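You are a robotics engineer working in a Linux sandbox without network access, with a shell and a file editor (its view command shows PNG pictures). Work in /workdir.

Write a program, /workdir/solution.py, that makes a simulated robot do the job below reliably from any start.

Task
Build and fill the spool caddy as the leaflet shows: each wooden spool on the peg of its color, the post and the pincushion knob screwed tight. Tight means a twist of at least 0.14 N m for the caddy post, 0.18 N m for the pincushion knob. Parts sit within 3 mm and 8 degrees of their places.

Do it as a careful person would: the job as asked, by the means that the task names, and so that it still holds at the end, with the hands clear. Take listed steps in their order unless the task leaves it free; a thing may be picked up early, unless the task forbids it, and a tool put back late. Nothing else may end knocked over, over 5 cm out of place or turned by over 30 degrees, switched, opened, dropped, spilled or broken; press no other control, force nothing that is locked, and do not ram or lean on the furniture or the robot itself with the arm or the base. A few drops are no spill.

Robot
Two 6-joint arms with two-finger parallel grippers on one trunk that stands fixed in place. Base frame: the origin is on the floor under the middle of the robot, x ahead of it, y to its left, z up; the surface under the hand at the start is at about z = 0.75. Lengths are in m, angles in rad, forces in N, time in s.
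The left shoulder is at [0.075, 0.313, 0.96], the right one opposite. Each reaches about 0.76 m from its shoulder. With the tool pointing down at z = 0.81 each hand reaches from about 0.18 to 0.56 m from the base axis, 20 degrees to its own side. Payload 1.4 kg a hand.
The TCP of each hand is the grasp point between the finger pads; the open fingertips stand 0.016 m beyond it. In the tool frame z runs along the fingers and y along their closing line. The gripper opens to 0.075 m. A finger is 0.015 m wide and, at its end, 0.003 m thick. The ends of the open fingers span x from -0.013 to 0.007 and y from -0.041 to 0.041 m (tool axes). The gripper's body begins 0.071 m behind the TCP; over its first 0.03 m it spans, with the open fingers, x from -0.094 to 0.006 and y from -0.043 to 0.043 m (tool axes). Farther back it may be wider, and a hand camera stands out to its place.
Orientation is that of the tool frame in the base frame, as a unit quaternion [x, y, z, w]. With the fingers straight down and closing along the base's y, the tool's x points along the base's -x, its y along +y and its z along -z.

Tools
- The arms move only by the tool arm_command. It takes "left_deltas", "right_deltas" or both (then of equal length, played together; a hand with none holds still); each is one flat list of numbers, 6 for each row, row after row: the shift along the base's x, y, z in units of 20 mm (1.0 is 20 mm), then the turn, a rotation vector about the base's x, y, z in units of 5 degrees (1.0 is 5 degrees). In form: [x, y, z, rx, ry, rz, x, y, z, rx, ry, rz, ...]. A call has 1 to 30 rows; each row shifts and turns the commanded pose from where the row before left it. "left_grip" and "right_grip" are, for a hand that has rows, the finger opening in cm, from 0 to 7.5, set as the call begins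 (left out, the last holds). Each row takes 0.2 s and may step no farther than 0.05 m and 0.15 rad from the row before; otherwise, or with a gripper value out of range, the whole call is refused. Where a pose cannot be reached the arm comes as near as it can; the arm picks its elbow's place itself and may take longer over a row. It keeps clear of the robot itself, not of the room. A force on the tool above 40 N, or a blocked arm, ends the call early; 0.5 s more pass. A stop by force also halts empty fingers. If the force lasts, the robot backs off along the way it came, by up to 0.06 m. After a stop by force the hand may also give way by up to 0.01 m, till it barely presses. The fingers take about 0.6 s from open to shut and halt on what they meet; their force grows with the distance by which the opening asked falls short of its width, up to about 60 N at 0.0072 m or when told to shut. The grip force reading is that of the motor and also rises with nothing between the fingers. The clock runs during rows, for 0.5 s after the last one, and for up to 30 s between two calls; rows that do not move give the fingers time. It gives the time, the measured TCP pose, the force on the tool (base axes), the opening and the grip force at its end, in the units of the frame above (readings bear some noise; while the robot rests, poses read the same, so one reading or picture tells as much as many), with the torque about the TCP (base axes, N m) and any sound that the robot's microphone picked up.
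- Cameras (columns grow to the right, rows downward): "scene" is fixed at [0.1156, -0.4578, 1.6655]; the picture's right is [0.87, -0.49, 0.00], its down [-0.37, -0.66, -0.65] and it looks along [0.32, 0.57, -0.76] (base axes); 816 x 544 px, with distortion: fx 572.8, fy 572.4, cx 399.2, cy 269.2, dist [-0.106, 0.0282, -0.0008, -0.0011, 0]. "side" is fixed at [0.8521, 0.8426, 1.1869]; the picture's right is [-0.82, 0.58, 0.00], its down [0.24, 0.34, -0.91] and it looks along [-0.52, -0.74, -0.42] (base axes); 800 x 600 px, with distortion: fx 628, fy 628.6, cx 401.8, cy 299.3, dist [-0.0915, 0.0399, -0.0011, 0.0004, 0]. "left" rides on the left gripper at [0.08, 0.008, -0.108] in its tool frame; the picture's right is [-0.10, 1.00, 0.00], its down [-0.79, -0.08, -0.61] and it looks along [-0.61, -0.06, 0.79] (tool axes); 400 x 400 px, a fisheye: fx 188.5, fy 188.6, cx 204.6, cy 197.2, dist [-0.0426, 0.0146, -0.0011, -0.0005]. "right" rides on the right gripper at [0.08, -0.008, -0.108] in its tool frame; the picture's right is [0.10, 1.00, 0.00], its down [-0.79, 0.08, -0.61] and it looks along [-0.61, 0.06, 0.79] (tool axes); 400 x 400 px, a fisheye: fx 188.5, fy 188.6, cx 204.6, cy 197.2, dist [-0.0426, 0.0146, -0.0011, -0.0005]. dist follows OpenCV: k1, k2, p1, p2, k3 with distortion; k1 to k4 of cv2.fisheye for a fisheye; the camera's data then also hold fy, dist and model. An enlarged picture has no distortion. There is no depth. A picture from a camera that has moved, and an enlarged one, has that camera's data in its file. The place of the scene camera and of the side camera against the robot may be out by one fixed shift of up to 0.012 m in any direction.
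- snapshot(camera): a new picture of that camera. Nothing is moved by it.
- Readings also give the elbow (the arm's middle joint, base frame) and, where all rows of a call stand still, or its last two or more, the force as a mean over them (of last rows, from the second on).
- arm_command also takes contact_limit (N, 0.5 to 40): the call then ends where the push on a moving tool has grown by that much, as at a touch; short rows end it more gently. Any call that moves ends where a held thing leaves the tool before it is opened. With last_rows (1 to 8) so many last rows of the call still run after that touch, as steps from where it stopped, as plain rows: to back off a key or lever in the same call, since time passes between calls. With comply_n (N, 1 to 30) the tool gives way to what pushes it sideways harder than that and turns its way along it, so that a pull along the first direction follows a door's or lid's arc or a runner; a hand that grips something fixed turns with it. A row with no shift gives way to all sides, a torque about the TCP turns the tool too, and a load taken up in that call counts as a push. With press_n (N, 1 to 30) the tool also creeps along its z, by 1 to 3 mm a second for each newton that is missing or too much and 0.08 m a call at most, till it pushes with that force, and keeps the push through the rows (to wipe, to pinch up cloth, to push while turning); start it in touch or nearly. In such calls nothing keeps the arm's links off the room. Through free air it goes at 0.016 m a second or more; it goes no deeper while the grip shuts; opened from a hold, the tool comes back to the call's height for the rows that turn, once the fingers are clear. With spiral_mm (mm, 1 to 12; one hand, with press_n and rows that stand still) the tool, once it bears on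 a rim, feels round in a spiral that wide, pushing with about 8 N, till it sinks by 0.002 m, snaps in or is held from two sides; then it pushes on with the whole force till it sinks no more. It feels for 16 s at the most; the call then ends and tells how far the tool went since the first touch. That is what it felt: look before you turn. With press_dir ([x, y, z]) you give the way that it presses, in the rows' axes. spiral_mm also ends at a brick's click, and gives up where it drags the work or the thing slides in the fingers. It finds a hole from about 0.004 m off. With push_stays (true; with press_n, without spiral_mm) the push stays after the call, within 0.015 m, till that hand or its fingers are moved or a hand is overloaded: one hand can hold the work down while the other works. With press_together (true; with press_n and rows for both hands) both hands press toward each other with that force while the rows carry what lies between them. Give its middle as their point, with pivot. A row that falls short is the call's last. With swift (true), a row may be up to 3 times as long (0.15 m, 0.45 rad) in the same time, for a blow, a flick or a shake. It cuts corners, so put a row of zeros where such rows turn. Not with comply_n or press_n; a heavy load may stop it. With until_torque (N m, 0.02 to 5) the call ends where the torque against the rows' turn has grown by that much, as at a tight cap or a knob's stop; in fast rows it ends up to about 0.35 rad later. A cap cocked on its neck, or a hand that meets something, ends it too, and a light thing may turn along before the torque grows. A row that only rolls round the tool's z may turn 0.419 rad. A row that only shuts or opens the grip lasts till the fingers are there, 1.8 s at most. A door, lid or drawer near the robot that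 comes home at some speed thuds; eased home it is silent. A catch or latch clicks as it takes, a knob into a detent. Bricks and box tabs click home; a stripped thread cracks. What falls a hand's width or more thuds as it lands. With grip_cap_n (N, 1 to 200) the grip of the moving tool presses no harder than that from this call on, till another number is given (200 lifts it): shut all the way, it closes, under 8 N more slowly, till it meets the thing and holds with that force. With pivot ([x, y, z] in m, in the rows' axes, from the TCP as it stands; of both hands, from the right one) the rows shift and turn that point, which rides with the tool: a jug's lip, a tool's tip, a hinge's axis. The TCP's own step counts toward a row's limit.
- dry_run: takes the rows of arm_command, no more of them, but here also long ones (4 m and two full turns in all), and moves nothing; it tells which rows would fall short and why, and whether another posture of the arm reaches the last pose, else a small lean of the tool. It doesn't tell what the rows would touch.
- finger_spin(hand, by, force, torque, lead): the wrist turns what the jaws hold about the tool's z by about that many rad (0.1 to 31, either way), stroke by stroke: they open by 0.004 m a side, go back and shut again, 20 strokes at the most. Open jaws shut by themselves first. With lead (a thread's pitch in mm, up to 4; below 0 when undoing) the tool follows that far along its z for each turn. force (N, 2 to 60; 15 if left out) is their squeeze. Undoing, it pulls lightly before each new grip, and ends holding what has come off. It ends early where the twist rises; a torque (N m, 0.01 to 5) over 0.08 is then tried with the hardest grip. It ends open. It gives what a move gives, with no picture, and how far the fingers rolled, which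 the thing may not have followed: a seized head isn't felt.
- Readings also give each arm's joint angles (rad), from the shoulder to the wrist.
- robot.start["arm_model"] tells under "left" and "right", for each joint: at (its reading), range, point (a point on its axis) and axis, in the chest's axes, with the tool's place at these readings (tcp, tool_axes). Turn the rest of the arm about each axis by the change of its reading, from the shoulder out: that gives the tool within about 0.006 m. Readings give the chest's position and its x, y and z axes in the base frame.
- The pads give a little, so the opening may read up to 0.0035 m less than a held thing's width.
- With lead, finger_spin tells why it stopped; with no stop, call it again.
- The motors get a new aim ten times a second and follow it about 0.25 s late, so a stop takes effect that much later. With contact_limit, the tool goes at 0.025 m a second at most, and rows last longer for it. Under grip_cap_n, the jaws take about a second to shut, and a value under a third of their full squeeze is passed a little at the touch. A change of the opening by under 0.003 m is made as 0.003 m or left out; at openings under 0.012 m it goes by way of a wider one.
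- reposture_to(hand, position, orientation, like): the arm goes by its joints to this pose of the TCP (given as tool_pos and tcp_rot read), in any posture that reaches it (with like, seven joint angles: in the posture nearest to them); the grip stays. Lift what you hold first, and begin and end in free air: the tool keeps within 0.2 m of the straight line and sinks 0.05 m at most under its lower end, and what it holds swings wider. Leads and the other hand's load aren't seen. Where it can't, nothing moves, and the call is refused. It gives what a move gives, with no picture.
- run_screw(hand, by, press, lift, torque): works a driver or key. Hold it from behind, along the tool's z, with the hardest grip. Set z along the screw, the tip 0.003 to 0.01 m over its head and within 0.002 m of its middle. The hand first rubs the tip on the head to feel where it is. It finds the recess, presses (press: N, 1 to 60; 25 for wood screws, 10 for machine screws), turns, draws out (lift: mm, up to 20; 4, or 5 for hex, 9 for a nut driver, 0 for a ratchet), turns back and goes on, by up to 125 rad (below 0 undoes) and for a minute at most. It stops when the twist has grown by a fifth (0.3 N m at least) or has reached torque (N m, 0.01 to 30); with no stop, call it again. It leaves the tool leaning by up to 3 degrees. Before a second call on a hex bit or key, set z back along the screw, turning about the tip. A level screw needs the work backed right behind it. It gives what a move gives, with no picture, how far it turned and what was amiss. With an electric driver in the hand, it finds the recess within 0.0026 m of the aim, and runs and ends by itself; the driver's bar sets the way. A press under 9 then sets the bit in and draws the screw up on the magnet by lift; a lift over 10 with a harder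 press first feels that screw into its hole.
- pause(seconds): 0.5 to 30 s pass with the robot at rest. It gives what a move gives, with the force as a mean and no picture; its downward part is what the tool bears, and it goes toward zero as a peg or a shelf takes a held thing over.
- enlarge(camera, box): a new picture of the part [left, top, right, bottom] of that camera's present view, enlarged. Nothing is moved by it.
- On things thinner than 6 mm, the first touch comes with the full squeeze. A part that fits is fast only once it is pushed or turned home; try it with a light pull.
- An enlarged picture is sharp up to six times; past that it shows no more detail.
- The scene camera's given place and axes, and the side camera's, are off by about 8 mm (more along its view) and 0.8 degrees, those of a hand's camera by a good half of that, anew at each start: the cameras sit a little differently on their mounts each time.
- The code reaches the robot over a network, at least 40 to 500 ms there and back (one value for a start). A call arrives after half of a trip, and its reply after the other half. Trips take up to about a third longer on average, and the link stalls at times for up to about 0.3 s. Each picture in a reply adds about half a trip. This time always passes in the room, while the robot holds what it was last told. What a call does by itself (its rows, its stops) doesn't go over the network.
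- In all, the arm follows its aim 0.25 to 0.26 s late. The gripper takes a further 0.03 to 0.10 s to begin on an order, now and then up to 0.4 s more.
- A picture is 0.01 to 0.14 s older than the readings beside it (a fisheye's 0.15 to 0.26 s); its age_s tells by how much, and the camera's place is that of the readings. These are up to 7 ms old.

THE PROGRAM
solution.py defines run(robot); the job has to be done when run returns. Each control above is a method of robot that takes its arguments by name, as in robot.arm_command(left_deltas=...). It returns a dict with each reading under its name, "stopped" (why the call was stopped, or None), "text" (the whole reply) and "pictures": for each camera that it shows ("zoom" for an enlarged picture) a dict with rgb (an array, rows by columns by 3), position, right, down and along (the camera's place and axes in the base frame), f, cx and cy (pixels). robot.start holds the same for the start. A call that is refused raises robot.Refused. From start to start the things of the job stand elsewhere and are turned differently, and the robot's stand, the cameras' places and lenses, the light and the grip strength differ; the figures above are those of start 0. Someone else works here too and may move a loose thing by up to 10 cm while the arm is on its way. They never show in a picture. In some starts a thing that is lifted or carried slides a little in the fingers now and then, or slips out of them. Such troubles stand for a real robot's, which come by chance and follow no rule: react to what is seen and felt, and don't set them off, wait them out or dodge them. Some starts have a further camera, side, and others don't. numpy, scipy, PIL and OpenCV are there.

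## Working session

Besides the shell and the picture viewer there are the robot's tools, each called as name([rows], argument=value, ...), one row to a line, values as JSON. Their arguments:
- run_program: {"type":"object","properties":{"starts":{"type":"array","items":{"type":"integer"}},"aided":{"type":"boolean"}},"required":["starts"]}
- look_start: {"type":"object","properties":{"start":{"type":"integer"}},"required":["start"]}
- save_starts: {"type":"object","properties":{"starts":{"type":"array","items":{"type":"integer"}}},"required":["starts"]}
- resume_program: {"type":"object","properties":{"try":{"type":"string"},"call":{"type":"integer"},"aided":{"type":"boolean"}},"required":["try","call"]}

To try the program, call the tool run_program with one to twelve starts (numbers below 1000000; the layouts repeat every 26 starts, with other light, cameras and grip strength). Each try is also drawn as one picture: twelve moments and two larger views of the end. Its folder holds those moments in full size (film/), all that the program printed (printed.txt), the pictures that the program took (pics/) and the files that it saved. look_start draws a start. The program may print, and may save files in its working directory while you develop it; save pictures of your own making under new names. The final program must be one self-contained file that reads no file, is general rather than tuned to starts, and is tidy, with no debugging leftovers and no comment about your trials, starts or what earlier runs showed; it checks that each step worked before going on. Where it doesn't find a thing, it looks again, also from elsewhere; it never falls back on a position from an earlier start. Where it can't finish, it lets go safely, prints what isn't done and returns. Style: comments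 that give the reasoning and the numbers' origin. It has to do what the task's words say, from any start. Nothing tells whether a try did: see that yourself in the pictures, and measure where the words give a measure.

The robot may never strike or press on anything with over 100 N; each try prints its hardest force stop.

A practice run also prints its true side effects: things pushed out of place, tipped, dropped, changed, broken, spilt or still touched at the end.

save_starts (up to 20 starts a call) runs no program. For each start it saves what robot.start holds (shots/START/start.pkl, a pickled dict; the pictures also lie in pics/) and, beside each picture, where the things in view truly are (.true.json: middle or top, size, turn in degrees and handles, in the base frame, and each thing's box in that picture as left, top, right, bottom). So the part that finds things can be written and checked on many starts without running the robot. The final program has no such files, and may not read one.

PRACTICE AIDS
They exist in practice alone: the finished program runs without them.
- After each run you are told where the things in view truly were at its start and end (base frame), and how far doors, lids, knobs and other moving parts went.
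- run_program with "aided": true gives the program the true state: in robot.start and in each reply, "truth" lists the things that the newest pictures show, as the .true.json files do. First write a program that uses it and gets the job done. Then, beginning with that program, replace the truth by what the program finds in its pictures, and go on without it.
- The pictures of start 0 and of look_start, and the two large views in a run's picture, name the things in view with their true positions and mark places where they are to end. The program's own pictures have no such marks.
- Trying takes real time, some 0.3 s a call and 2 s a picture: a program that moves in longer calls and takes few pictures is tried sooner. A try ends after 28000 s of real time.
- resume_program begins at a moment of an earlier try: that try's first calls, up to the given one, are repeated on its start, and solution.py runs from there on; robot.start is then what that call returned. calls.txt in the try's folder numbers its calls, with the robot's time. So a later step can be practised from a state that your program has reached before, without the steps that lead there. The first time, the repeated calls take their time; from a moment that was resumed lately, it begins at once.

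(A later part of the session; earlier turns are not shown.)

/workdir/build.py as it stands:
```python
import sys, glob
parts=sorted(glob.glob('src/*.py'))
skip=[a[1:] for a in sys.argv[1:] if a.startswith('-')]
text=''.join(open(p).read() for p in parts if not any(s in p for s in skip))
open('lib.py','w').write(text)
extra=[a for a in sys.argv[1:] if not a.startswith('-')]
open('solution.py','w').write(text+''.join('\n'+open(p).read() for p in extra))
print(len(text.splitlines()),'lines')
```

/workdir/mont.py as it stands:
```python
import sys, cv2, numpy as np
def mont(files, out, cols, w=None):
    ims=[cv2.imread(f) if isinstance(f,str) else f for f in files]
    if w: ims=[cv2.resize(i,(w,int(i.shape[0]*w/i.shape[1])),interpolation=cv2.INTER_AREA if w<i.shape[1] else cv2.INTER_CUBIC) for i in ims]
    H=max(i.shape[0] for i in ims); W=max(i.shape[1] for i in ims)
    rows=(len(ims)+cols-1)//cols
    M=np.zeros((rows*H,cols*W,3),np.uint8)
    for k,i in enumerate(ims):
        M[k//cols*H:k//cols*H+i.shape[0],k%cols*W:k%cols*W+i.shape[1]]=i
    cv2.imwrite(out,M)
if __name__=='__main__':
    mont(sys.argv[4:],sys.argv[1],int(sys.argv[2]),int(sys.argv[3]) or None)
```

```bash
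cd /workdir && cat src/70_job.py
```

```text
# ---------------------------------------------------------------------------------------------
# The job.
# ---------------------------------------------------------------------------------------------

SQUEEZE = 0.009     # asking for this much less than a part's width gives the full grip
GAP = 0.007         # a part is lined up this far above the tip of its peg
ENTERED = 0.004     # a part whose foot reads this far below the tip is on; on the chamfer it reads 3 mm at most
PITCH = 0.001       # of both threads
PATIENCE = 4000     # after so many seconds, well over twice what the job takes, nothing is tried over and over
# How closely a correction has to meet the wanted shift (m) and turn (rad): tilt matters less than place.
EXACT = np.array([1e-4, 1e-4, 1e-4, 0.01, 0.01, 0.01])


def misplacement(part, T, target):
    """The step from the part's pose T to target. Only the tier's yaw counts, and that by quarter turns."""
    yaw = wrap(yaw_of(target) - yaw_of(T), np.pi / 2) if part.kind is TIER_KIND else 0.0
    return np.r_[target[:3, 3] - T[:3, 3], np.cross(T[:3, 2], UP)[:2], yaw]


class Job:
    def __init__(self, robot):
        self.rig, self.world = Rig(robot), World()
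        self.planner = Planner(self.world, self.rig.arms)
        self.lookout = Lookout(self.rig, self.world, self.planner)
        self.surveyed = False
        self.anchor = None      # where the caddy is to stay
        self.carried = None     # the step whose part is in a hand
        self.upset = False      # whether something went wrong and has not been cleared up

    # Small moves.

    def hover(self, grasp):
        self.lookout.park(*(arm for arm in self.rig.arms if arm is not grasp.arm))
        # Over hundreds of rows the robot's sum of them drifts from ours by a degree, which would spoil the fine moves.
        self.rig.tell(grasp.arm, grasp.arm.told)
        self.lookout.go(grasp.arm, grasp.arm.solve(shift(z=HOVER) @ grasp.tool), grip=grasp.opening)

    def descend(self, arm, tool):
        q = arm.solve(tool)
        self.rig.arrive(arm, q, arm.line(arm.true(q + LEAD_IN), 0.06))

    def rise(self, arm, by=HOVER):
        """Lifts the hand, as straight as the joints' ranges allow."""
        goals = arm.within(arm.line(shift(z=by) @ arm.true(arm.goal), 0.06))
        self.rig.move(arm, goals + arm.goal - arm.within(arm.goal))

    def let_go(self, grasp):
        self.carried = None
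        self.rig.move(grasp.arm, grip=max(grasp.width, grasp.arm.opening) + LET_GO)
        self.rise(grasp.arm)

    # Taking a part and putting it somewhere.

    def take(self, step):
        """Picks the step's part up. False if a close look shows that the step has to be planned anew."""
        part, arm, before = step.part, step.grasp.arm, step.part.T
        self.hover(step.grasp)
        part.sunk = 0.0
        self.lookout.review(self.world.loose(part.middle, 0.22), self.rig.cameras_from(arm))
        step.grasp = grasp = self.planner.adjusted(part, step.grasp, before)
        if not grasp:
            return False
        # Far out an arm may stand some millimetres higher or lower than it reckons; its camera shows that to 2 mm.
        grasp.tool = shift(z=-np.clip(part.sunk - np.clip(part.sunk, -2 * MM, 2 * MM), -6 * MM, 6 * MM)) @ grasp.tool
        self.descend(arm, grasp.tool)
        if (arm.tool - grasp.tool)[2, 3] > 0.005:
            raise Trouble(f'the hand does not get down to the {part.kind.name}')
        self.rig.move(arm, grip=grasp.width - SQUEEZE)
        if not arm.holding:
            self.lookout.forget(part)
            raise Trouble(f'the fingers missed the {part.kind.name}')
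        if arm.opening > grasp.width + 0.008:
            raise Trouble(f'the {part.kind.name} has jammed askew between the fingers')
        # Along the pads the part sits off by as much as the hand did; across them it was centred.
        grasp.held = pose(position=(inverse(arm.tool) @ grasp.tool)[:3, 3] * [1, 0, 1]) @ grasp.held
        self.carried = step
        self.rise(arm)
        grasp.held = self.lookout.in_hand(arm, part, grasp.held)
        return True

    def bring(self, step):
        """Carries the part to just above its goal. It may slide on the way, and the plan then follows."""
        part, grasp, arm = step.part, step.grasp, step.grasp.arm
        yaws = HEADINGS if tilt_of(step.goal) < 15 * DEG else np.array([0, -10, 10]) * DEG
        for _ in range(3):
            plan = self.planner.carrying(part, [grasp], step.goal, step.seat, yaws, slack=0.003)
            if not plan:
                break
            above = pose(position=step.seat.aside + (step.seat.peg + 0.014) * UP if step.seat else 0.03 * UP) @ plan.goal
            self.lookout.go(arm, arm.solve(above @ inverse(grasp.held)), (part, grasp.held))
            planned, grasp.held = grasp.held, self.lookout.in_hand(arm, part, grasp.held)
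            if length((planned - grasp.held)[:3, 3]) < 0.005 and length((planned - grasp.held)[:3, 2]) < 6 * DEG:
                step.goal = plan.goal
                return
        raise Trouble(f'the {part.kind.name} sits badly in the hand')

    def set_down(self, step):
        """Sets the part on the ground, aiming a millimetre low so that it does not drop."""
        self.descend(step.grasp.arm, shift(z=-MM) @ step.goal @ inverse(step.grasp.held))
        step.part.T = step.goal
        self.let_go(step.grasp)

    def line_up(self, step):
        """Brings the part roughly over its peg. Gives its pose on the peg's tip, by this arm's own reckoning."""
        part, seat, grasp, arm = step.part, step.seat, step.grasp, step.grasp.arm
        exact = EXACT * [1, 1, 1, 1, 1, 1 if part.kind is TIER_KIND else 100]
        # The bores' play allows 2 degrees of tilt, and twice that on the tier's short pins.
        upright = (3.0 if part.kind in (BOBBIN_KIND, THIMBLE_KIND) else 1.5) * DEG
        for tries in range(7):
            T, held = self.lookout.gauge(arm, part, seat, grasp.held) if arm.holding else (None, None)
            if T is None:
                raise Trouble(f'the {part.kind.name} is not to be seen in the hand')
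            grasp.held, move, slant = held, misplacement(part, T, shift(z=seat.peg) @ seat.pose), arm.slant(grasp.foot)
            top, miss, tilt = nudged(arm.tool @ held, move), length(move[:3] - move[2] * slant), length(move[3:])
            if length(move[:3]) > 0.04 or tilt > 15 * DEG:
                break
            if miss > 0.012 or tilt > upright + tries / 3 * DEG:
                move[:3] += GAP * slant + seat.aside
                self.rig.arrive(arm, arm.now + arm.share(grasp.foot, move, exact))
            elif miss > (2.5 + tries / 2) * MM:
                self.aim(grasp, top)
            else:
                return top
        raise Trouble(f'the {part.kind.name} cannot be lined up with its peg')

    def aim(self, grasp, target, above=4 * MM):
        """Brings the held part so far above the pose target, such that the shoulder alone would sink it there.

        Whole moves scatter by 2 mm, but a bore finds its peg only from 1.5 mm off. So single joints are
        jogged till the readings show the aim right.
        """
        arm, upright = grasp.arm, target @ inverse(grasp.held)
        effect, slant = arm.motion(arm.now, grasp.foot), arm.slant(grasp.foot)
        tilting = 0.012     # a degree of tilt is as bad as 0.2 mm of miss
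        rates = np.c_[(effect[:, :3] - effect[:, 2:3] * slant)[:, :2], tilting * effect[:, 3:5]]
        for tries in range(7):
            off = grasp.foot - target[:3, 3]
            miss = (off - off[2] * slant)[:2]
            change = arm.trim(np.r_[miss, tilting * between(upright, arm.tool)[3:5]], rates) * (length(miss) > (0.4 + 0.1 * tries) * MM)
            excess = off[2] + change @ effect[:, 2] - above
            change[1] = -excess / effect[1, 2] * (abs(excess) > 2 * MM)
            if not change.any():
                break
            self.rig.jog(arm, change, 1 + int(abs(excess) / 0.008), free=off[2] > MM)

    def sink(self, grasp, target, farther):
        """Lets the shoulder sink the held part to the pose target and so much farther."""
        by = grasp.foot[2] - target[2, 3] + farther
        self.rig.jog(grasp.arm, -by * np.eye(6)[1] / grasp.arm.motion(grasp.arm.now, grasp.foot)[1, 2], 1 + round(abs(by) / 0.007))

    def enter(self, grasp, top):
        """Threads the part onto the peg, on whose tip it has the pose top, and tells whether it went on."""
        self.aim(grasp, top)
        self.sink(grasp, top, 0.005)
        for force in 3.5, 5.0:
            if top[2, 3] - grasp.foot[2] < ENTERED:
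                self.rig.wiggle(grasp.arm, grasp.foot, force)
        return top[2, 3] - grasp.foot[2] > ENTERED

    def thread_on(self, step):
        """Gets the part onto the tip of its peg. Gives the tool's pose for the part pushed home."""
        part, seat, grasp, arm = step.part, step.seat, step.grasp, step.grasp.arm
        # The foot swings toward the shoulder as it sinks, so it is aimed a little beyond the peg. That is
        # also the way in which the cameras are least sure, so later tries aim farther and nearer.
        for beyond in np.array([0.6, 0.6, 1.8, -0.6, 0.6]) * MM:
            top = self.line_up(step)
            if self.enter(grasp, pose(position=beyond * unit((top[:3, 3] - arm.mount) * [1, 1, 0])) @ top):
                return shift(z=part.thread - seat.peg - MM) @ top @ inverse(grasp.held)
            above = pose(position=GAP * arm.slant(grasp.foot) + seat.aside) @ top
            self.rig.arrive(arm, arm.solve(above @ inverse(grasp.held)), arm.line(shift(z=GAP) @ arm.tool))
        raise Trouble(f'the {part.kind.name} does not go onto its peg')

    def set_over(self, step):
        """Sets the thimble over its pin. Its mouth is three times as wide, so nothing but the aim puts it in its place."""
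        part, seat, grasp, arm = step.part, step.seat, step.grasp, step.grasp.arm
        # The outline of the shiny brass makes it seem half a millimetre nearer than it is.
        nearer = pose(position=0.5 * MM * unit((self.rig.camera(arm.name) - seat.pose)[:3, 3] * [1, 1, 0]))
        target = nearer @ shift(z=-seat.peg) @ self.line_up(step)
        for tries in range(4):
            self.aim(grasp, target, seat.peg + 4 * MM)
            for _ in range(2):
                if grasp.foot[2] > target[2, 3] + MM:
                    self.sink(grasp, target, MM)
            T, held = self.lookout.gauge(arm, part, seat, grasp.held)
            if T is None or length((nearer @ seat.pose - T)[:2, 3]) < (1.2 + 0.2 * tries) * MM:
                break
            grasp.held, target = held, nudged(arm.tool @ held, misplacement(part, T, nearer @ seat.pose))

    def put_on(self, step):
        part, seat, grasp, arm = step.part, step.seat, step.grasp, step.grasp.arm
        if part.kind is THIMBLE_KIND:
            self.set_over(step)
            part.seat, part.T = seat, seat.pose
        else:
            home = self.thread_on(step)
            # Whatever happens now, the part stays: pulled off, it may jam and take the caddy along.
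            self.carried, part.seat, part.T = None, seat, shift(z=part.thread) @ seat.pose
            self.rig.move(arm, arm.line(home, 0.03))
            if (arm.tool - home)[2, 3] > 4 * MM:
                self.rig.wiggle(arm, grasp.foot, 3.5)
        self.let_go(grasp)
        self.inspect(arm, part)

    def inspect(self, arm, part):
        """Makes sure that a part which was let go sits on its seat."""
        seat = part.seat
        T, _ = self.lookout.gauge(arm, part, seat)
        if T is None:
            self.lookout.park(arm)
            sits = self.lookout.confirm(part, self.rig.cameras)
        else:
            # A part that is this near is round its peg; only the wide thimble has room to be off its place there.
            off = misplacement(part, T, shift(z=part.thread) @ seat.pose)
            sits = length(off[:3]) < (2.3 if part.kind is THIMBLE_KIND else 5) * MM and length(off[3:]) < 6 * DEG
        if not sits:
            part.seat, part.T = None, T
            raise Trouble(f'the {part.kind.name} does not sit right')
        part.T = seat.pose if T is None else seat.pose @ turn(2, -off[5])

    # Turning, clockwise only: that is what tightens, so turning the caddy undoes nothing.

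    def reach_for(self, part):
        """Puts the open fingers round a seated part. Gives the grasp and how far a stroke from it can go."""
        for _ in range(3):
            (grasp, sweep), before = self.planner.turning(part), part.middle
            self.hover(grasp)
            self.lookout.locate_caddy(self.rig.cameras_from(grasp.arm))
            if length(part.middle - before) < 0.008:
                if self.anchor is None or length((part.middle - self.anchor)[:2]) > 0.045:      # so far only someone else moves it
                    self.anchor = part.middle
                grasp.tool = pose(position=part.middle - before) @ grasp.tool
                self.descend(grasp.arm, grasp.tool)
                return grasp, sweep
        raise Trouble('the caddy does not stay in one place')

    def stroke(self, grasp, angle, press=0.0):
        """Grips, turns, lets go and comes back. Gives how far the caddy turned along."""
        arm, base = grasp.arm, self.world.base
        off = (base.T - grasp.tool @ PAD)[:3, 3] * [1, 1, 0]
        if length(off) > 0.02:
            raise Trouble('the caddy has shifted')
        if length(off) > 0.003:
            grasp.tool = pose(position=off) @ grasp.tool
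            self.rig.move(arm, arm.line(grasp.tool))
        centre, shares = (grasp.tool @ PAD)[:3, 3], np.linspace(0, 1, int(angle / 0.11) + 2)
        arc = about(centre, turn(2, -angle * shares)) @ grasp.tool
        # The hand's arc is not quite round and drags the caddy by some 5 mm. So each stroke draws it back toward its place.
        draw = (self.anchor - centre) * [1, 1, 0]
        forth = arm.solve(pose(position=shares[:, None] * unit(draw) * min(length(draw), 0.01)) @ arc)
        self.rig.move(arm, grip=grasp.width - SQUEEZE, settle=1)
        if not arm.holding:
            raise Trouble('the fingers missed what they were to turn')
        self.rig.move(arm, [*(arm.pushing(q, centre, -press * UP) for q in (forth[0], *forth, forth[-1])), forth[-1]], settle=0)
        moved = pose(position=((arm.tool @ PAD)[:3, 3] - centre) * [1, 1, 0])
        grasp.tool = moved @ grasp.tool
        self.rig.move(arm, grip=grasp.opening, settle=1)
        self.rig.move(arm, arm.solve(moved @ arc[::-1]), settle=1)
        yaw = yaw_of(base.T)
        self.lookout.locate_caddy(self.rig.cameras_from(arm), angle)
        return wrap(yaw - yaw_of(base.T))

    def screw(self, part):
        """Turns the part until the whole caddy turns with it, though it is pressed onto the table."""
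        grasp, sweep = self.reach_for(part)
        needed = 2 * np.pi * part.thread / PITCH
        for turned in np.arange(0, 2 * needed, sweep):
            if self.stroke(grasp, sweep, part.press) > 25 * DEG:
                break
            # Long past the thread's length it is the fingers that slip, at about 0.3 N m or more. If the caddy
            # follows them once it is not pressed, that shows that the thread is home.
            if turned > 1.35 * needed and self.stroke(grasp, sweep) > 25 * DEG:
                self.stroke(grasp, sweep, part.press)
                break
        else:
            raise Trouble(f'the {part.kind.name} does not get tight')
        self.rise(grasp.arm)
        T, _ = self.lookout.gauge(grasp.arm, part, part.seat)
        if T is not None and (T - part.seat.pose)[2, 3] > 1.5 * MM:
            raise Trouble(f'the {part.kind.name} binds before it is down')
        part.tight = True

    def turn_caddy(self, angle, press=0.0):
        grasp, sweep = self.reach_for(self.world.knob if self.world.knob.tight else self.world.post)
        while angle > 8 * DEG:
            # The hand's give and the slip of the pads lose about 4 degrees a stroke.
            turned, press = self.stroke(grasp, min(angle + 4 * DEG, sweep), press), 0.0
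            if turned < 3 * DEG:
                raise Trouble('the caddy does not turn')
            angle -= turned
        self.rise(grasp.arm)

    # The whole.

    def install(self, part):
        """Takes a part to its seat in as many steps as that needs."""
        for steps in range(8):
            if part.seat:
                return part.done or self.screw(part)
            if part.T is None:
                self.lookout.hunt(part)
            # With each step taken, a more awkward move is accepted rather than yet another step.
            step = self.planner.next_step(part, 4 + steps) or self.planner.slack and self.planner.clearing(part)
            if not step:
                if self.planner.slack > 0.005:      # even a tight squeeze will not do, so the sighting may be false
                    self.lookout.forget(part)
                raise Trouble(f'no hand can get at the {part.kind.name}')
            if step.spin:
                self.turn_caddy(step.spin)
                continue
            self.planner.barred.append(step.grasp.tool)     # where it stays if something goes wrong
            if self.take(step):
                self.bring(step)
                self.put_on(step) if step.seat else self.set_down(step)
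            self.planner.barred.pop()
        raise Trouble(f'the {part.kind.name} does not get any nearer to its seat')

    def unload(self):
        """Sets down what a hand still holds after a mishap: on a free spot if it is known how it is held, or else where it was taken."""
        step, grasp, arm = self.carried, self.carried.grasp, self.carried.grasp.arm
        self.rig.move(arm)
        if not arm.holding:
            step.part.T, self.carried = None, None
            return
        self.rise(arm, 0.035)
        self.carried = Step(step.part, grasp, grasp.tool @ grasp.held, 0.0)
        with suppress(Trouble):
            self.lookout.locate_caddy(self.rig.cameras)
        with suppress(Trouble):
            grasp.held = self.lookout.in_hand(arm, step.part, grasp.held)
            self.carried = self.planner.aside(step.part, [grasp], self.world.base.middle) or self.carried
        self.lookout.go(arm, arm.solve(shift(z=0.03) @ self.carried.goal @ inverse(grasp.held)), (step.part, grasp.held))
        self.set_down(self.carried)

    def recover(self):
        """Gets the hands empty and clear, and takes stock."""
        if self.carried:
            self.unload()
        for arm in self.rig.arms:
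            if arm.tool[2, 3] < TABLE + 0.2:
                if arm.holding:
                    self.rig.move(arm, grip=arm.opening + 0.004 + LET_GO)
                self.rise(arm)
        self.lookout.park(*self.rig.arms)
        if self.surveyed:
            self.lookout.locate_caddy(self.rig.cameras, np.pi / 2)
            if self.world.tier.seat:
                self.lookout.locate_tier()
            self.lookout.review(self.world.loose(self.world.base.middle, np.inf), self.rig.cameras)
        self.upset = False

    def persist(self, task, *arguments, attempts=8):
        """Tries a task till it works, clearing up in between and planning a little differently each time."""
        for attempt in range(attempts):
            self.planner.whim, self.planner.slack = 0.4 * min(attempt, 4), 0.002 * min(attempt, 4)
            try:
                if self.upset:
                    self.recover()
                task(*arguments)
                return True
            except Trouble as trouble:
                print(f'Setback: {trouble}.')
                self.upset = True
                if self.rig.clock > PATIENCE:
                    break
        return False

    def turn_back(self, yaw):
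        """Turns the caddy on till it faces as it did. The first stroke is pressed, which proves both threads once more."""
        self.turn_caddy((yaw_of(self.world.base.T) - yaw - 15 * DEG) % (2 * np.pi) + 15 * DEG, self.world.knob.press)

    def run(self):
        world = self.world
        self.surveyed = self.persist(self.lookout.survey, attempts=3)
        if self.surveyed:
            yaw = yaw_of(world.base.T)
            # A second round makes up for what went wrong in the first, or was upset later.
            for _ in range(2):
                # What fails is tried once more before the leaflet's next step is begun.
                for part in (part for stage in world.stages for part in 2 * stage):
                    if not part.done and world.ready_for(part):
                        self.persist(self.install, part)
                if world.knob.tight:
                    self.persist(self.turn_back, yaw)
                self.persist(self.check, attempts=2)
                if all(part.done for part in world.parts):
                    break
        undone = [part.kind.name for part in world.parts if not part.done]
        print('Not done: ' + ', '.join(undone) + '.' if undone else 'The caddy is built and filled.')

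    def check(self):
        """With the hands clear, makes sure that all that only sits on its peg is still there."""
        self.recover()
        for part in self.world.parts:
            if part.seat and not part.thread and part is not self.world.tier and not self.lookout.still_seated(part):
                part.seat, part.T = None, None


def run(robot):
    Job(robot).run()
```

```bash
cd /workdir && cat rp.py; echo ------; cat t13.py; echo ------; cat fake.py | head -150; echo ------; cat t78.py; echo -----; cat t80.py; echo -----; cat t81.py; echo ----; cat dev/log.py dev/trace.py dev/opt2.py; cat sy
```

```text
# offline replay of a run with its own solution.py (or the present one): from rp import *; S,R=start('018_start4')
import sys,glob,types,builtins,numpy as np,cv2
from replay import *
from mont import mont
def start(run,own=True,until=None):
    path='runs/'+run
    S=types.ModuleType('S'); sys.modules['S']=S
    exec(compile(open(path+'/solution.py' if own else 'solution.py').read(),'solution.py','exec'),S.__dict__)
    return S,Replay(path,until)
def go(S,R,quiet=True):
    if quiet: S.say=lambda *a:None
    try: S.run(R)
    except Ended as e: print(e)
    return S._N.get('job')
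def resume(run,state,own=True,until=None):
    """S, R, job at a saved state"""
    import re
    S,R=start(run,own,until)
    R.n=1+int(re.search(r'STATE %s after call (\d+)'%state,open('runs/%s/say.txt'%run).read()).group(1))
    for name,k,r in R.log[:R.n]:
        for t in r.get('truth',[]): R.truth[t['name'] + (str(t['centre']) if 'bobbin' in t['name'] else '')]=t
    S._REPLAY[:]=[R]
    return S,R,S.load_state(R,'runs/%s/state_%s.pkl'%(run,state))
------
# planner on the true layouts
from lab2 import *
from lay import things
import pickle,sys
def make(n,rng=None):
    start=pickle.load(open(f'shots/{n}/start.pkl','rb')); arms=[Arm(a,start) for a in ('left','right')]
    for a in arms: a.goal=a.home
    w=World(); rng=rng or np.random.default_rng(n)
    for t in things(n):
        c=np.array(t['centre']); k=kind_of(t['name'])
        if t['name']=='caddy base': w.base.T=shift(c[0],c[1],TABLE)@turn(2,np.radians(t['yaw']))
        elif 'board' in t['name']: w.boards.append((shift(c[0],c[1],TABLE)@turn(2,np.radians(t['yaw'])),t['size'][0]/2))
        elif k:
            p=[p for p in w.parts if p.kind is k and p.T is None]
            if p: p[0].T=k.shape.placed(c,rng.uniform(0,6.28) if t['tilt']>5 else np.radians(t['yaw']),np.radians(t['tilt']))
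    for p in w.parts:
        if p.T is not None: p.T=w.settled(p.kind,p.T,p.T[:3,3]+UP)
    a=45*DEG if n==12 else 0
    w.leaflet=shift(*w.base.T[:3,3])@turn(2,a)@shift(0.13)
    return w,arms
if __name__=='__main__':
  for n in map(int,sys.argv[1:]):
    w,arms=make(n); P=Planner(w,arms); out=[]; t0=time.time(); worst=0
    for p in w.parts:
        if p.T is None: out.append('?'); p.seat=w.free_seats(p)[0]; p.T=p.seat.pose; continue
        txt=p.kind.name.split()[-1 if p.kind.colour=='walnut' else 0][:3]+(str(round(tilt_of(p.T)/DEG)) if tilt_of(p.T)>0.2 else '')+':'
        for k in range(6):
            t1=time.time(); s=P.next_step(p,4+k); worst=max(worst,time.time()-t1)
            if not s: txt+='FAIL(%d)'%len(P.grasps(p,p.T)); break
            if s.spin: w.follow(w.base,w.base.T@turn(2,-s.spin)); txt+='T%d '%round(s.spin/DEG); continue
            arm=s.grasp.arm
            try:
                arm.goal=P.route(arm,shift(z=HOVER)@s.grasp.tool)[-1]
                arm.goal=P.route(arm,shift(z=(s.seat.peg if s.seat else 0)+0.012)@s.goal@inverse(s.grasp.held),(p,s.grasp.held))[-1]
            except Trouble: txt+='NOWAY'
            p.T=s.goal; arm.goal=arm.solve(shift(z=HOVER)@s.goal@inverse(s.grasp.held))
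            txt+=arm.name[0].upper()+('%.0f'%s.cost if s.seat else 'u' if tilt_of(p.T)<0.2 else 'f')
            if s.seat: break
        p.seat=s.seat if s and s.seat else w.free_seats(p)[0]; p.T=p.seat.pose
        if p.press: g,stroke=P.turning(p); p.tight=True; txt+='/%s%d,%d'%(g.arm.name[0],round(stroke/DEG),g.width*1000)
        out.append(txt)
    print(n,' '.join(out),'| %.0fs %.0fs'%(time.time()-t0,worst),flush=True)
------
# runs the Job logic against a kinematic stand-in (no pictures), to catch coding errors and planning dead ends
import sys,time,pickle,numpy as np
import lib
from lib import *
import t13
class Fake:
    class Refused(Exception): pass
    def __init__(s,n):
        s.start=pickle.load(open(f'shots/{n}/start.pkl','rb')); s.A={a:Arm(a,s.start) for a in ('left','right')}; s.clock=0; s.calls=0
        s.cmd={a:A.read(A.q) for a,A in s.A.items()}; s.q={a:A.q for a,A in s.A.items()}; s.open={a:0.075 for a in s.A}; s.rng=np.random.default_rng(n)
    def reply(s):
        r={'stopped':None,'text':'','clock':s.clock}; s.calls+=1; s.clock+=0.8
        for a,A in s.A.items():
            T=A.read(s.q[a]); r.update({a+'_tool_pos':T[:3,3],a+'_tcp_rot':Rotation.from_matrix(T[:3,:3]).as_quat(),a+'_opening':s.open[a],a+'_force':np.zeros(3),a+'_moment':np.zeros(3)})
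        return r
    def follow(s,a):
        c=joints_for(s.cmd[a],s.A[a].mount); c=c-lead(c,0); lag=lead(c,1)-lead(c,0)+s.rng.normal(0,0.001,6); s.q[a]=np.clip(s.q[a],c-lag,c+lag)
    def reposture_to(s,hand,position,orientation,like=None):
        s.cmd[hand]=pose(Rotation.from_quat(orientation).as_matrix(),position); s.follow(hand); return s.reply()
    def arm_command(s,**k):
        for a in s.A:
            if a+'_deltas' in k:
                rows=np.reshape(k[a+'_deltas'],(-1,6))*np.repeat([0.02,5*DEG],3); assert 1<=len(rows)<=30 and length(rows[:,:3]).max()<=0.05 and length(rows[:,3:]).max()<=0.15
                if a+'_grip' in k:
                    g=k[a+'_grip']/100; p=s.job.rig.arms[a=='right'].tool[:3,3]
                    near=any(length(t.middle-p)<0.04 for t in s.job.world.things())
                    s.open[a]=g+0.009 if near and g<s.open[a]-0.01 and len(rows)<4 else g
                for r in rows: s.cmd[a]=nudged(s.cmd[a],r); s.follow(a); s.clock+=0.2
        return s.reply()
def play(n):
    R=Fake(n); job=R.job=Job(R); w,_=t13.make(n); W=job.world; W.boards,W.leaflet,W.base.T=w.boards,w.leaflet,w.base.T
    for p,o in zip(W.parts,w.parts): p.T=o.T
    L=job.lookout; count=[0]
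    def survey():
        for arm in job.rig.arms: job.rig.regain(arm)
        L.park(*job.rig.arms)
    L.survey=survey; L.locate_tier=lambda:None; L.still_seated=lambda p:True; L.review=lambda *a:None; L.confirm=lambda *a:True; L.in_hand=lambda arm,part,held:held
    def hunt(p): raise Trouble('unknown')
    L.hunt=hunt
    def gauge(arm,part,seat,held=None): return (arm.tool@held,held) if held is not None else (shift(z=part.thread if not count[0] else 0)@seat.pose,None)
    L.gauge=gauge
    def locate(names,turned=0.0):
        if turned and turned!=np.pi/2:
            count[0]+=1
            if count[0]>3: W.follow(W.base,W.base.T@turn(2,-turned+3*DEG))
    L.locate_caddy=locate
    old=job.put_on
    def put_on(step):
        if step.part.press: count[0]=0
        old(step); count[0]+=not step.part.press
    job.put_on=put_on; t=time.time(); job.run(); print(n,'clock %.0f calls %d cpu %.0f'%(R.clock,R.calls,time.time()-t),flush=True)
for n in map(int,sys.argv[1:]): play(n)
------
from rp import *
S,R,job=resume('034_start18','survey')
np.set_printoptions(precision=3,suppress=True,linewidth=200)
P=S.Planner
oa=P.aside
def aside(s,part,grasps,clear_of):
    g=grasps[0]; arm=g.arm
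    print('held',g.held, 'width',g.width)
    print('pad in part frame',(S.inverse(g.held)@S.PAD)[:3,3])
    for tilt in 0.0,np.pi/2:
        goals=s.spots(part,tilt=tilt); goals=goals[S.length(goals[:,:3,3]-clear_of)>0.15]
        print('tilt',tilt,len(goals))
        n=0;best=[]
        for goal in goals:
            G=S.about(part.kind.shape.middle(goal),S.turn(2,S.HEADINGS))@goal
            tools=G@S.inverse(g.held); c=s.strain(arm,tools); ok=c<np.inf
            if ok.any():
                n+=1
                gap=S.clearances(arm,tools[ok],S.hand_balls(g.width+S.LET_GO),s.solids(arm,part),0.009)
                best.append(gap.min(1).max())
        print(' reachable',n,'best gaps',np.sort(best)[-5:], 'tool',tools[0])
    r=oa(s,part,grasps,clear_of); print('aside',r); raise Ended('x')
P.aside=aside
S.say=lambda *a:None
try:
    job.persist(job.install,job.world.parts[0])
except Ended as e: print(e)
-----
from rp import *
S,R,job=resume('034_start20','12')
np.set_printoptions(precision=3,suppress=True,linewidth=200)
L=S.Lookout; L.dbg=False
oc=L.confirm; ims=[]
def conf(s,part,names):
    s.dbg='thimble' in part.kind.name
    r=oc(s,part,names); s.dbg=False
    print('confirm',part.kind.name,r,R.n); return r
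L.confirm=conf
orf=S.refit; seen=set()
def rf(view,kind,T,radius,others=(),shade=0.0):
    r=orf(view,kind,T,radius,others,shade)
    if (job.lookout.dbg or R.n in (837,840)) and R.n not in seen:
        seen.add(R.n)
        T2,_=S.slide(view,kind.shape,T,radius,others); fit=S.Fit([(view,kind.shape)],T2,S.doubt(0.006,0.1),others)
        print('    refit',R.n,bool(r),'sup %.2f seen %.0f weakest %.2f'%(fit.support,fit.seen,fit.weakest),'coloured',S.coloured(view,kind.shape,fit.T,[kind.colour],others),kind.shape.middle(fit.T),'tilt %.1f'%(S.tilt_of(fit.T)/S.DEG),'scale',view.scale(T[:3,3]))
        ims.append(S.draw(view,[(kind.shape,fit.T)],1))
    return r
S.refit=rf
S.say=lambda *a:None
R.until=1100
try:
    job.persist(job.install,job.world.parts[13])
except Ended as e: print(e)
mont(ims[1:9],'v/pics.png',4,400)
-----
# thimble inspection estimators against truth
from rp import *
import pickle,sys,re
out=[]
for run in sys.argv[1:]:
    try: S,R,job=resume(run,'12')
    except Exception as e: print(run,'no state',e); continue
    S.say=lambda *a:None; S.print=lambda *a:None
    OF=S.Fit; last={}
    class F(OF):
        def __init__(s,sights,guess,prior,others=(),reaches=(10,6,4,2.5,2)):
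            OF.__init__(s,sights,guess,prior,others,reaches)
            if reaches==(4,3,2,2): last.update(sights=sights,others=others,fit=s,host=job.world.tier.T.copy(),seat=job.world.parts[13].seats[0].pose)
    S.Fit=F
    oi=S.Job.inspect
    def insp(s,arm,part):
        last.clear()
        try: oi(s,arm,part)
        finally:
            if last:
                seat,f=last['seat'],last['fit']; eye=last['sights'][0][0].eye; sh=part.kind.shape
                h=S.heading_of(seat[:3,3]-eye); Rz=S.turn(2,-h)[:3,:3]
                a=(f.T-seat)[:3,3]; m=sh.middle(f.T)-sh.middle(seat)
                g=S.shift(*sh.middle(f.T)[:2],seat[2,3])
                c=OF(last['sights'],g,S.doubt((0.003,0.003,0.0002),0.005),last['others'],reaches=(6,4,3,2,2))
                offs=set();y0=None
                for name,k,r in R.log[R.n-3:]:
                    tr={t['name']:t for t in r.get('truth',[])}
                    if 'brass thimble' in tr and 'upper caddy tier' in tr:
                        t,T=tr['brass thimble'],tr['upper caddy tier']
                        if t['centre'][2]-T['centre'][2]>0.0075: break
                        if y0 is None: y0=T['yaw']
                        d=(np.array(t['centre'])-T['centre'])[:2]*1000; an=S.wrap(S.heading_of(d)-np.radians(T['yaw'])-np.pi/4,np.pi/2)
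                        ang=S.heading_of(d)-an-np.radians(T['yaw']-y0)
                        offs.add((tuple(t['centre']),tuple(T['centre']),*(S.turn(2,ang-h)[:2,:2]@[S.length(d)-38.8,an*39])))
                true=np.array([o[2:] for o in offs]).mean(0) if offs else np.full(2,np.nan)
                f1=lambda v:' '.join('%5.1f'%x for x in v)
                print('%-12s cams %d true(%d) %s | foot %s | mid %s | con %s sup %.2f %.2f tilt %.1f'%(run,len(last['sights']),len(offs),f1(true),f1(Rz@a*1e3),f1(Rz@m*1e3),f1((Rz@(c.T-seat)[:3,3]*1e3)),f.support,c.support,S.tilt_of(f.T)/S.DEG),flush=True)
    S.Job.inspect=insp
    try: job.persist(job.install,job.world.parts[13],attempts=1)
    except Ended as e: print(run,e)
    except BaseException as e: print(run,'EXC',repr(e))
----
import pickle, time, traceback, io, sys, builtins
np.set_printoptions(precision=2, suppress=True, linewidth=220)
class Logged:
    """Wraps the robot: records every call for offline replay."""
    def __init__(s, robot):
        s.r = robot; s.start = robot.start; s.Refused = robot.Refused; s.f = open('log.pkl', 'wb'); s.n = 0; s.truth = {}
        s.clock = robot.start['clock']; s.put('start', {}, robot.start)
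    def put(s, name, k, r):
        r = dict(r); r['pictures'] = {c: {**p, 'rgb': cv2.imencode('.png', p['rgb'])[1]} for c, p in r.get('pictures', {}).items()}
        pickle.dump((name, k, r), s.f); s.f.flush(); s.clock = r.get('clock', s.clock); s.n += 1
        for t in r.get('truth', []): s.truth[t['name'] + (str(t['centre']) if 'bobbin' in t['name'] else '')] = t
    def __getattr__(s, name):
        def f(**k):
            try: r = getattr(s.r, name)(**k)
            except s.Refused as e:
                pickle.dump((name, k, {'refused': str(e)}), s.f); s.f.flush(); raise
            s.put(name, k, r); return r
        return f
_OUT, _REPLAY = [], []
def say(*a):
    line = ' '.join(('%.2f' % x if isinstance(x, float) else str(x)) for x in a)
    if _OUT: _OUT[0].write('[%d %.0f] ' % (_OUT[1].n, _OUT[1].clock) + line + '\n'); _OUT[0].flush()
    else: builtins.print('[%d]' % _REPLAY[0].n if _REPLAY else '', line)
def logged(main):
    def run(robot):
        if type(robot).__name__ == 'Replay': _REPLAY[:] = [robot]; return main(robot)
        r = Logged(robot); _OUT[:] = [open('say.txt', 'w'), r]; t = time.time()
        try: main(r)
        except Exception: say(traceback.format_exc()); print(traceback.format_exc()[-700:])
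        say('real time', time.time() - t)
    return run
def draw(view, items, k=2):
    im = cv2.resize(view.rgb[..., ::-1], None, fx=k, fy=k, interpolation=cv2.INTER_CUBIC)
    for shape, T in items:
        for u in visible_edges(view, shape, T, [i for i in items if i[1] is not T and hasattr(i[0], 'cast')], 5)[1]:
            cv2.circle(im, tuple(np.round(((u + 0.5) * k - 0.5) * 16).astype(int).tolist()), 14, (255, 255, 0), -1, cv2.LINE_AA, 4)
    return im


_KINDS = {k.name: k for k in [BASE_KIND, POST_KIND, TIER_KIND, KNOB_KIND, BOBBIN_KIND, THIMBLE_KIND, *SPOOL_KINDS.values()]}
class _P(pickle.Pickler):
    def persistent_id(s, o):
        if o is s.robot: return 'robot'
        if isinstance(o, Kind): return 'k:' + o.name
        if isinstance(o, np.ndarray) and o.dtype == np.uint8 and o.ndim == 3: return 'z:%d,%d,%d' % o.shape
        if isinstance(o, (type, Shape, type(say))):
            for k, v in globals().items():
                if v is o and k[0] != '_': return 'g:' + k
class _U(pickle.Unpickler):
    def persistent_load(s, k):
        return s.robot if k == 'robot' else _KINDS[k[2:]] if k[0] == 'k' else np.zeros(eval(k[2:]), np.uint8) if k[0] == 'z' else globals()[k[2:]]
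def save_state(robot, name, state):
    if not _OUT: return
    with open('state_%s.pkl' % name, 'wb') as f:
        p = _P(f); p.robot = robot; p.dump(state)
    say('STATE', name, 'after call', robot.n - 1)
def load_state(robot, path):
    u = _U(open(path, 'rb')); u.robot = robot; return u.load()
MAX_SETBACKS, RESUME, ONLY_SURVEY, MAX_CLOCK = 12, None, False, 3000
_U6 = np.repeat([1000, 1 / DEG], 3)
_N = {'setbacks': 0}
class Enough(BaseException): pass
def print(*a):
    say('PRINT', *a); builtins.print(*a)
    if str(a[0]).startswith('Setback'):
        _N['setbacks'] += 1
        if _N['setbacks'] >= MAX_SETBACKS: raise Enough()
def check_clock():
    if _OUT and _OUT[1].clock > MAX_CLOCK: raise Enough()
def after(cls, name):
    def deco(f):
        old = getattr(cls, name) if cls else globals()[name]
        def new(*a, **k):
            t = time.process_time(); r = old(*a, **k); _N['cpu'] = time.process_time() - t; f(r, *a, **k); check_clock(); return r
        setattr(cls, name, new) if cls else globals().__setitem__(name, new)
    return deco
def short(part): return part.kind.name.replace(' spool', '').split()[-1]
def where(part): return 'none' if part.T is None else '%s t%.0f' % ((part.middle * 1000).round().astype(int), tilt_of(part.T) / DEG)
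def vs_truth(look, part):
    truth = look.rig.robot.truth
    if 'caddy base' not in truth or part.T is None: return ''
    word = {'upper tier': 'tier', 'caddy post': 'post'}.get(part.kind.name, part.kind.name.split()[0])
    cands = [t for t in truth.values() if word in t['name'].split()]
    if not cands: return '?'
    b = truth['caddy base']; B = shift(*b['centre'][:2], TABLE) @ turn(2, b['yaw'] * DEG)
    p = carry(shift(*(B - look.world.base.T)[:3, 3]), part.middle[None])[0]
    t = min(cands, key=lambda t: length(p - t['centre']))
    return 'err %s t%d' % (((p - t['centre']) * 1000).round().astype(int), t['tilt'])
@after(Lookout, 'overview')
def _(r, s):
    w = s.world; rel = inverse(w.base.T) @ w.leaflet
    say('overview base', w.base.T[:2, 3] * 1000, yaw_of(w.base.T) / DEG, 'true', [s.rig.robot.truth.get('caddy base', {}).get(k) for k in ('centre', 'yaw')], 'leaflet', w.leaflet[:2, 3] * 1000, yaw_of(w.leaflet) / DEG,
        'boards', [(b[:2, 3] * 1000).round().tolist() + [round(yaw_of(b) / DEG), h] for b, h in w.boards], 'true', [(t['centre'][:2], t['yaw']) for t in s.rig.robot.truth.values() if 'board' in t['name']])
@after(None, 'calibrate')
def _(r, arms, sightings, base):
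    for arm, own in zip(arms, sightings):
        e = np.array([between(arm.true(q) @ arm.camera @ seen, r) * _U6 for q, seen, w in own])
        say('calib', arm.name, len(own), 'rms', np.sqrt((e ** 2).mean(0)), 'offset', arm.offset * 1000)
@after(Lookout, 'search')
def _(r, s, names=None, thorough=False):
    say('search', names, thorough, 'cpu', _N['cpu'], '; '.join('%s %s' % (short(p), vs_truth(s, p) or where(p)) for p in s.world.parts if not p.seat))
@after(Lookout, 'confirm')
def _(r, s, part, names):
    if not r: say('  GONE', short(part), where(part))
@after(Planner, 'next_step')
def _(r, s, part, limit):
    if not r: return say('plan', short(part), where(part), 'NONE')
    t = r.grasp.tool
    say('plan', short(part), where(part), r.grasp.arm.name, 'cost', float(r.cost), 'spin %.0f' % (r.spin / DEG) if r.spin else 'seat' if r.seat else 'stage %s t%.0f' % (r.goal[:2, 3], tilt_of(r.goal) / DEG),
        'pitch %.0f open %.0f' % (np.arctan2(-t[2, 0], -t[2, 2]) / DEG, r.grasp.opening * 1000), 'q', r.grasp.arm.solve(t), 'cpu', _N['cpu'])
@after(Planner, 'adjusted')
def _(r, s, part, grasp, before):
    say('  hover', 'gone' if part.T is None else (part.middle - part.kind.shape.middle(before)) * 1000, where(part), 'ok' if r else 'REPLAN', 'sunk %.1f' % (part.sunk * 1000))
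@after(Job, 'descend')
def _(r, s, arm, tool): say('  down err', between(tool, arm.tool)[:3] * 1000, 'F', arm.force)
@after(Lookout, 'in_hand')
def _(r, s, arm, part, held): say('  held', (r - held)[:3, 3] * 1000, 'swing %.1f' % (length((r - held)[:3, 2]) / DEG), 'open %.1f/%.1f' % (arm.opening * 1000, arm.grip * 1000), 'sup', _N.get('sup'))
@after(None, 'refit_held')
def _(r, *a): _N['sup'] = r and float(r.support)
@after(None, 'register')
def _(r, *a): _N['reg'] = _N.get('reg', '') + ('+' if r is not None else '-')
@after(Lookout, 'gauge')
def _(r, s, arm, part, seat, held=None):
    reg = _N.pop('reg', '')
    if r[0] is None: return say('  gauge NONE', reg)
    m = -misplacement(part, r[0], seat.pose) * _U6; R = turn(2, -heading_of(-arm.tool[:3, 0] + arm.tool[:3, 2]))[:3, :3]
    say('  gauge' if held is not None else '  inspect', R @ m[:3], 'lean', R @ m[3:], reg, 'sup', _N['sup'] if held is not None else '', 'dheld', (r[1] - held)[:3, 3] * 1000 if held is not None else '')
@after(Rig, 'jog')
def _(r, s, arm, change, rows=1, free=False):
    _N.setdefault('jogs', []).append((''.join(str(j + 1) for j in np.nonzero(change)[0]), arm.tool.copy()))
@after(Rig, 'wiggle')
def _(r, s, arm, point, force):
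    _N['jogs'][-1] = ('W', arm.tool.copy())
@after(Job, 'let_go')
def _(r, s, grasp):
    if [j for j in _N.pop('jogs', []) if j[0] == 'W']: say('  wiggled down')
@after(Job, 'enter')
def _(r, s, grasp, top): say('  enter', 'OK' if r else 'BLOCKED', _jogs(grasp, top))
def _jogs(grasp, top):
    sl = grasp.arm.slant(grasp.foot); out = []
    for name, tool in _N.pop('jogs', []):
        off = (tool @ grasp.held - top)[:3, 3]; out.append('%s:%.1f@%.0f' % (name, length((off - off[2] * sl)[:2]) * 1000, off[2] * 1000))
    return ' '.join(out)
@after(Job, 'aim')
def _(r, s, grasp, top, above=0): say('  aim', _jogs(grasp, top), 'b', grasp.arm.bias[1:3] * 1000, 's', grasp.arm.stiction[1:3] * 1000)
@after(Job, 'stroke')
def _(r, s, grasp, angle, press=0.0):
    tr = s.rig.robot.truth
    say('  stroke %.0f' % (angle / DEG), press, 'caddy %.1f' % (r / DEG), 'off', (s.world.base.T - grasp.tool @ PAD)[:2, 3] * 1000, 'drift', (s.world.base.T[:2, 3] - s.anchor[:2]) * 1000, [tr[k]['yaw'] for k in ('caddy base', 'caddy post', 'upper caddy tier', 'pincushion knob') if k in tr])
@after(Job, 'persist')
def _(r, s, task, *a, **k):
    if r and a and isinstance(a[0], Thing): save_state(s.rig.robot, str(s.world.parts.index(a[0])), s)
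    if r and task.__name__ == 'new' or task.__name__ == 'survey':
        save_state(s.rig.robot, 'survey', s)
        if ONLY_SURVEY: raise Enough()
@logged
def run(robot):
    try:
        if robot.start['clock'] > 1:
            job = load_state(robot, RESUME); Lookout.survey = lambda s: None
        else: job = Job(robot)
        _N['job'] = job
        job.run()
    except Enough: say('ENOUGH')
@after(Lookout, 'locate_tier')
def _(r, s):
    tr = s.rig.robot.truth
    say('  tier yaw rel %.1f' % (wrap(yaw_of(s.world.tier.T) - yaw_of(s.world.base.T), np.pi / 2) / DEG), [tr[k]['yaw'] for k in ('caddy base', 'upper caddy tier') if k in tr], 'abs %.1f' % (yaw_of(s.world.tier.T) / DEG))
@after(Lookout, 'still_seated')
def _(r, s, part):
    if not r: say('  NOT SEATED', short(part))
MAX_SETBACKS, MAX_CLOCK = 16, 3600
#!/bin/bash
# sy run start from to : compact log between two call numbers
grep -v "overview\|calib\|STATE" runs/$1_start$2/say.txt | sed 's/  */ /g; s/\[ /[/g; s/ \]/]/g; s/ cpu [0-9.]*//; s/ dheld.*//' | awk -v a=$3 -v b=$4 '{n=substr($1,2)+0; if(n>=a&&n<=b)print}' | cut -c1-${5:-130}
```

```bash
cd /workdir && export OMP_NUM_THREADS=1 && cat lab2.py replay.py && python3 build.py && (nohup python3 t13.py 16 18 21 24 25 7 12 20 22 0 1 2 3 4 5 6 8 9 10 11 13 14 15 17 19 23 > t13c.txt 2>&1 &) ; sleep 1; echo started
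```

```text
from lib import *
import lib, time
from views import views, STARTS
from mont import mont
np.set_printoptions(precision=2, suppress=True, linewidth=200)
def kind_of(name):
    w=name.split()[0]
    return SPOOL_KINDS.get(w) or {'caddy post':POST_KIND,'upper caddy tier':TIER_KIND,'pincushion knob':KNOB_KIND,'brass thimble':THIMBLE_KIND,'pink-wound steel bobbin':BOBBIN_KIND}.get(name)
def draw(view, items, k=1):
    im = cv2.resize(view.rgb[..., ::-1], None, fx=k, fy=k, interpolation=cv2.INTER_CUBIC)
    for shape, T in items:
        for u in visible_edges(view, shape, T, [i for i in items if i[1] is not T and hasattr(i[0], 'cast')], 5)[1]:
            cv2.circle(im, tuple(np.round(((u + 0.5) * k - 0.5) * 16).astype(int).tolist()), 14, (255, 255, 0), -1, cv2.LINE_AA, 4)
    return im
import pickle, cv2, numpy as np
def load(path):
    out=[]
    with open(path+'/log.pkl','rb') as f:
        while True:
            try: out.append(pickle.load(f))
            except Exception: break
    return out
def unpack(r):
    r=dict(r); r['pictures']={c:{**p,'rgb':cv2.imdecode(p['rgb'],1)} for c,p in r.get('pictures',{}).items()}; return r
class Ended(BaseException): pass
class Replay:
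    offline=True
    class Refused(Exception): pass
    def __init__(s,path,until=None):
        s.log=load(path); s.start=unpack(s.log[0][2]); s.n=1; s.until=until or len(s.log); s.truth={t['name'] + (str(t['centre']) if 'bobbin' in t['name'] else ''):t for t in s.start.get('truth',[])}; s.clock=0
    def __getattr__(s,name):
        if name.startswith('__'): raise AttributeError(name)
        def f(**k):
            if s.n>=s.until: raise Ended('end of log at %d'%s.n)
            n,kk,r=s.log[s.n]
            if n!=name: raise Ended('call %d: log has %s, program calls %s'%(s.n,n,name))
            s.n+=1
            if 'refused' in r: raise s.Refused(r['refused'])
            for t in r.get('truth',[]): s.truth[t['name'] + (str(t['centre']) if 'bobbin' in t['name'] else '')]=t
            s.clock=r.get('clock',s.clock)
            return unpack(r)
        return f
2454 lines
started
```

```bash
cd /workdir && ./sy 034 16 85 135 170; echo; ./sy 034 21 110 160 170; echo; ./sy 034 24 165 200 170
```

```text
[94 107] search None False post [637 281 764] t91; green [505 456 779] t0; yellow [529 368 779] t0; orange [623 399 779] t0; red [540 281 779] t0; white [469 368 779] t0;
[94 107] plan post [637 281 764] t91 left cost 10.08 stage [0.25 -0.15] t90 pitch 48 open 59 q [0.09 1.24 -0.76 0.77 -0.81 1.19]
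[102 170] hover [-0.03 1.06 -0.07] [637 282 764] t91 ok sunk 0.5
[103 176] down err [0.28 0.07 1.69] F [1.1 2.1 3.1]
[106 180] PRINT Setback: the caddy post is not to be seen in the hand.
[112 191] down err [2.27 0.59 3.73] F [-6.2 -0.1 3.7]
[131 203] plan post [638 278 772] t91 left cost 6.21 stage [0.29 0.35] t90 pitch 40 open 66 q [0.11 1.14 -0.64 0.67 -0.61 0.98]

[118 128] search None False post [629 260 765] t91; green [477 249 765] t90; yellow [534 118 779] t0; orange [689 202 770] t0; red [422 284 770] t0; white [474 119 779] t
[118 128] plan post [629 260 765] t91 left cost 2.19 seat pitch -40 open 53 q [0.22 1.24 -0.58 0.78 -0.69 -1.82]
[129 190] hover [1.78 -0.34 1.54] [631 259 766] t95 ok sunk 6.7
[130 198] down err [0.07 0.15 2.36] F [-5. 0.3 4.5]
[133 202] PRINT Setback: the caddy post is not to be seen in the hand.
[139 214] down err [0.27 0.64 2.68] F [0.8 1.7 4.]

[169 178] search None True post [670 358 764] t91; green [470 321 779] t0; yellow [538 262 779] t0; orange [556 312 779] t0; red [341 186 770] t0; white [478 262 779] t0;
[169 178] plan post [670 358 764] t91 left cost 4.96 stage [0.25 -0.19] t90 pitch 48 open 53 q [-0.02 1.27 -0.78 0.52 0.67 -0.68]
[178 232] hover [0.7 -0.71 0.08] [671 357 764] t91 ok sunk 1.8
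[179 236] down err [0.02 0.46 0.48] F [1.9 -0.4 2.5]
[182 240] held [-0.58 -15.5 1.29] swing 7.4 open 27.1/18.8 sup 0.44
[185 249] held [0.15 -0.18 1.05] swing 0.7 open 27.1/18.8 sup 0.50
[186 252] down err [0.21 0.06 0.2] F [0.7 -0.8 3.3]
[188 256] plan post [280 -240 765] t90 right cost 0.94 seat pitch -40 open 44 q [-0.25 0.7 0.63 0.71 0.55 0.85]
[197 273] hover [8.06 2.46 0.16] [288 -238 765] t93 REPLAN sunk 1.2
[197 273] plan post [288 -238 765] t93 right cost 1.08 seat pitch -40 open 44 q [-0.17 0.72 0.58 0.76 0.54 0.83]
```

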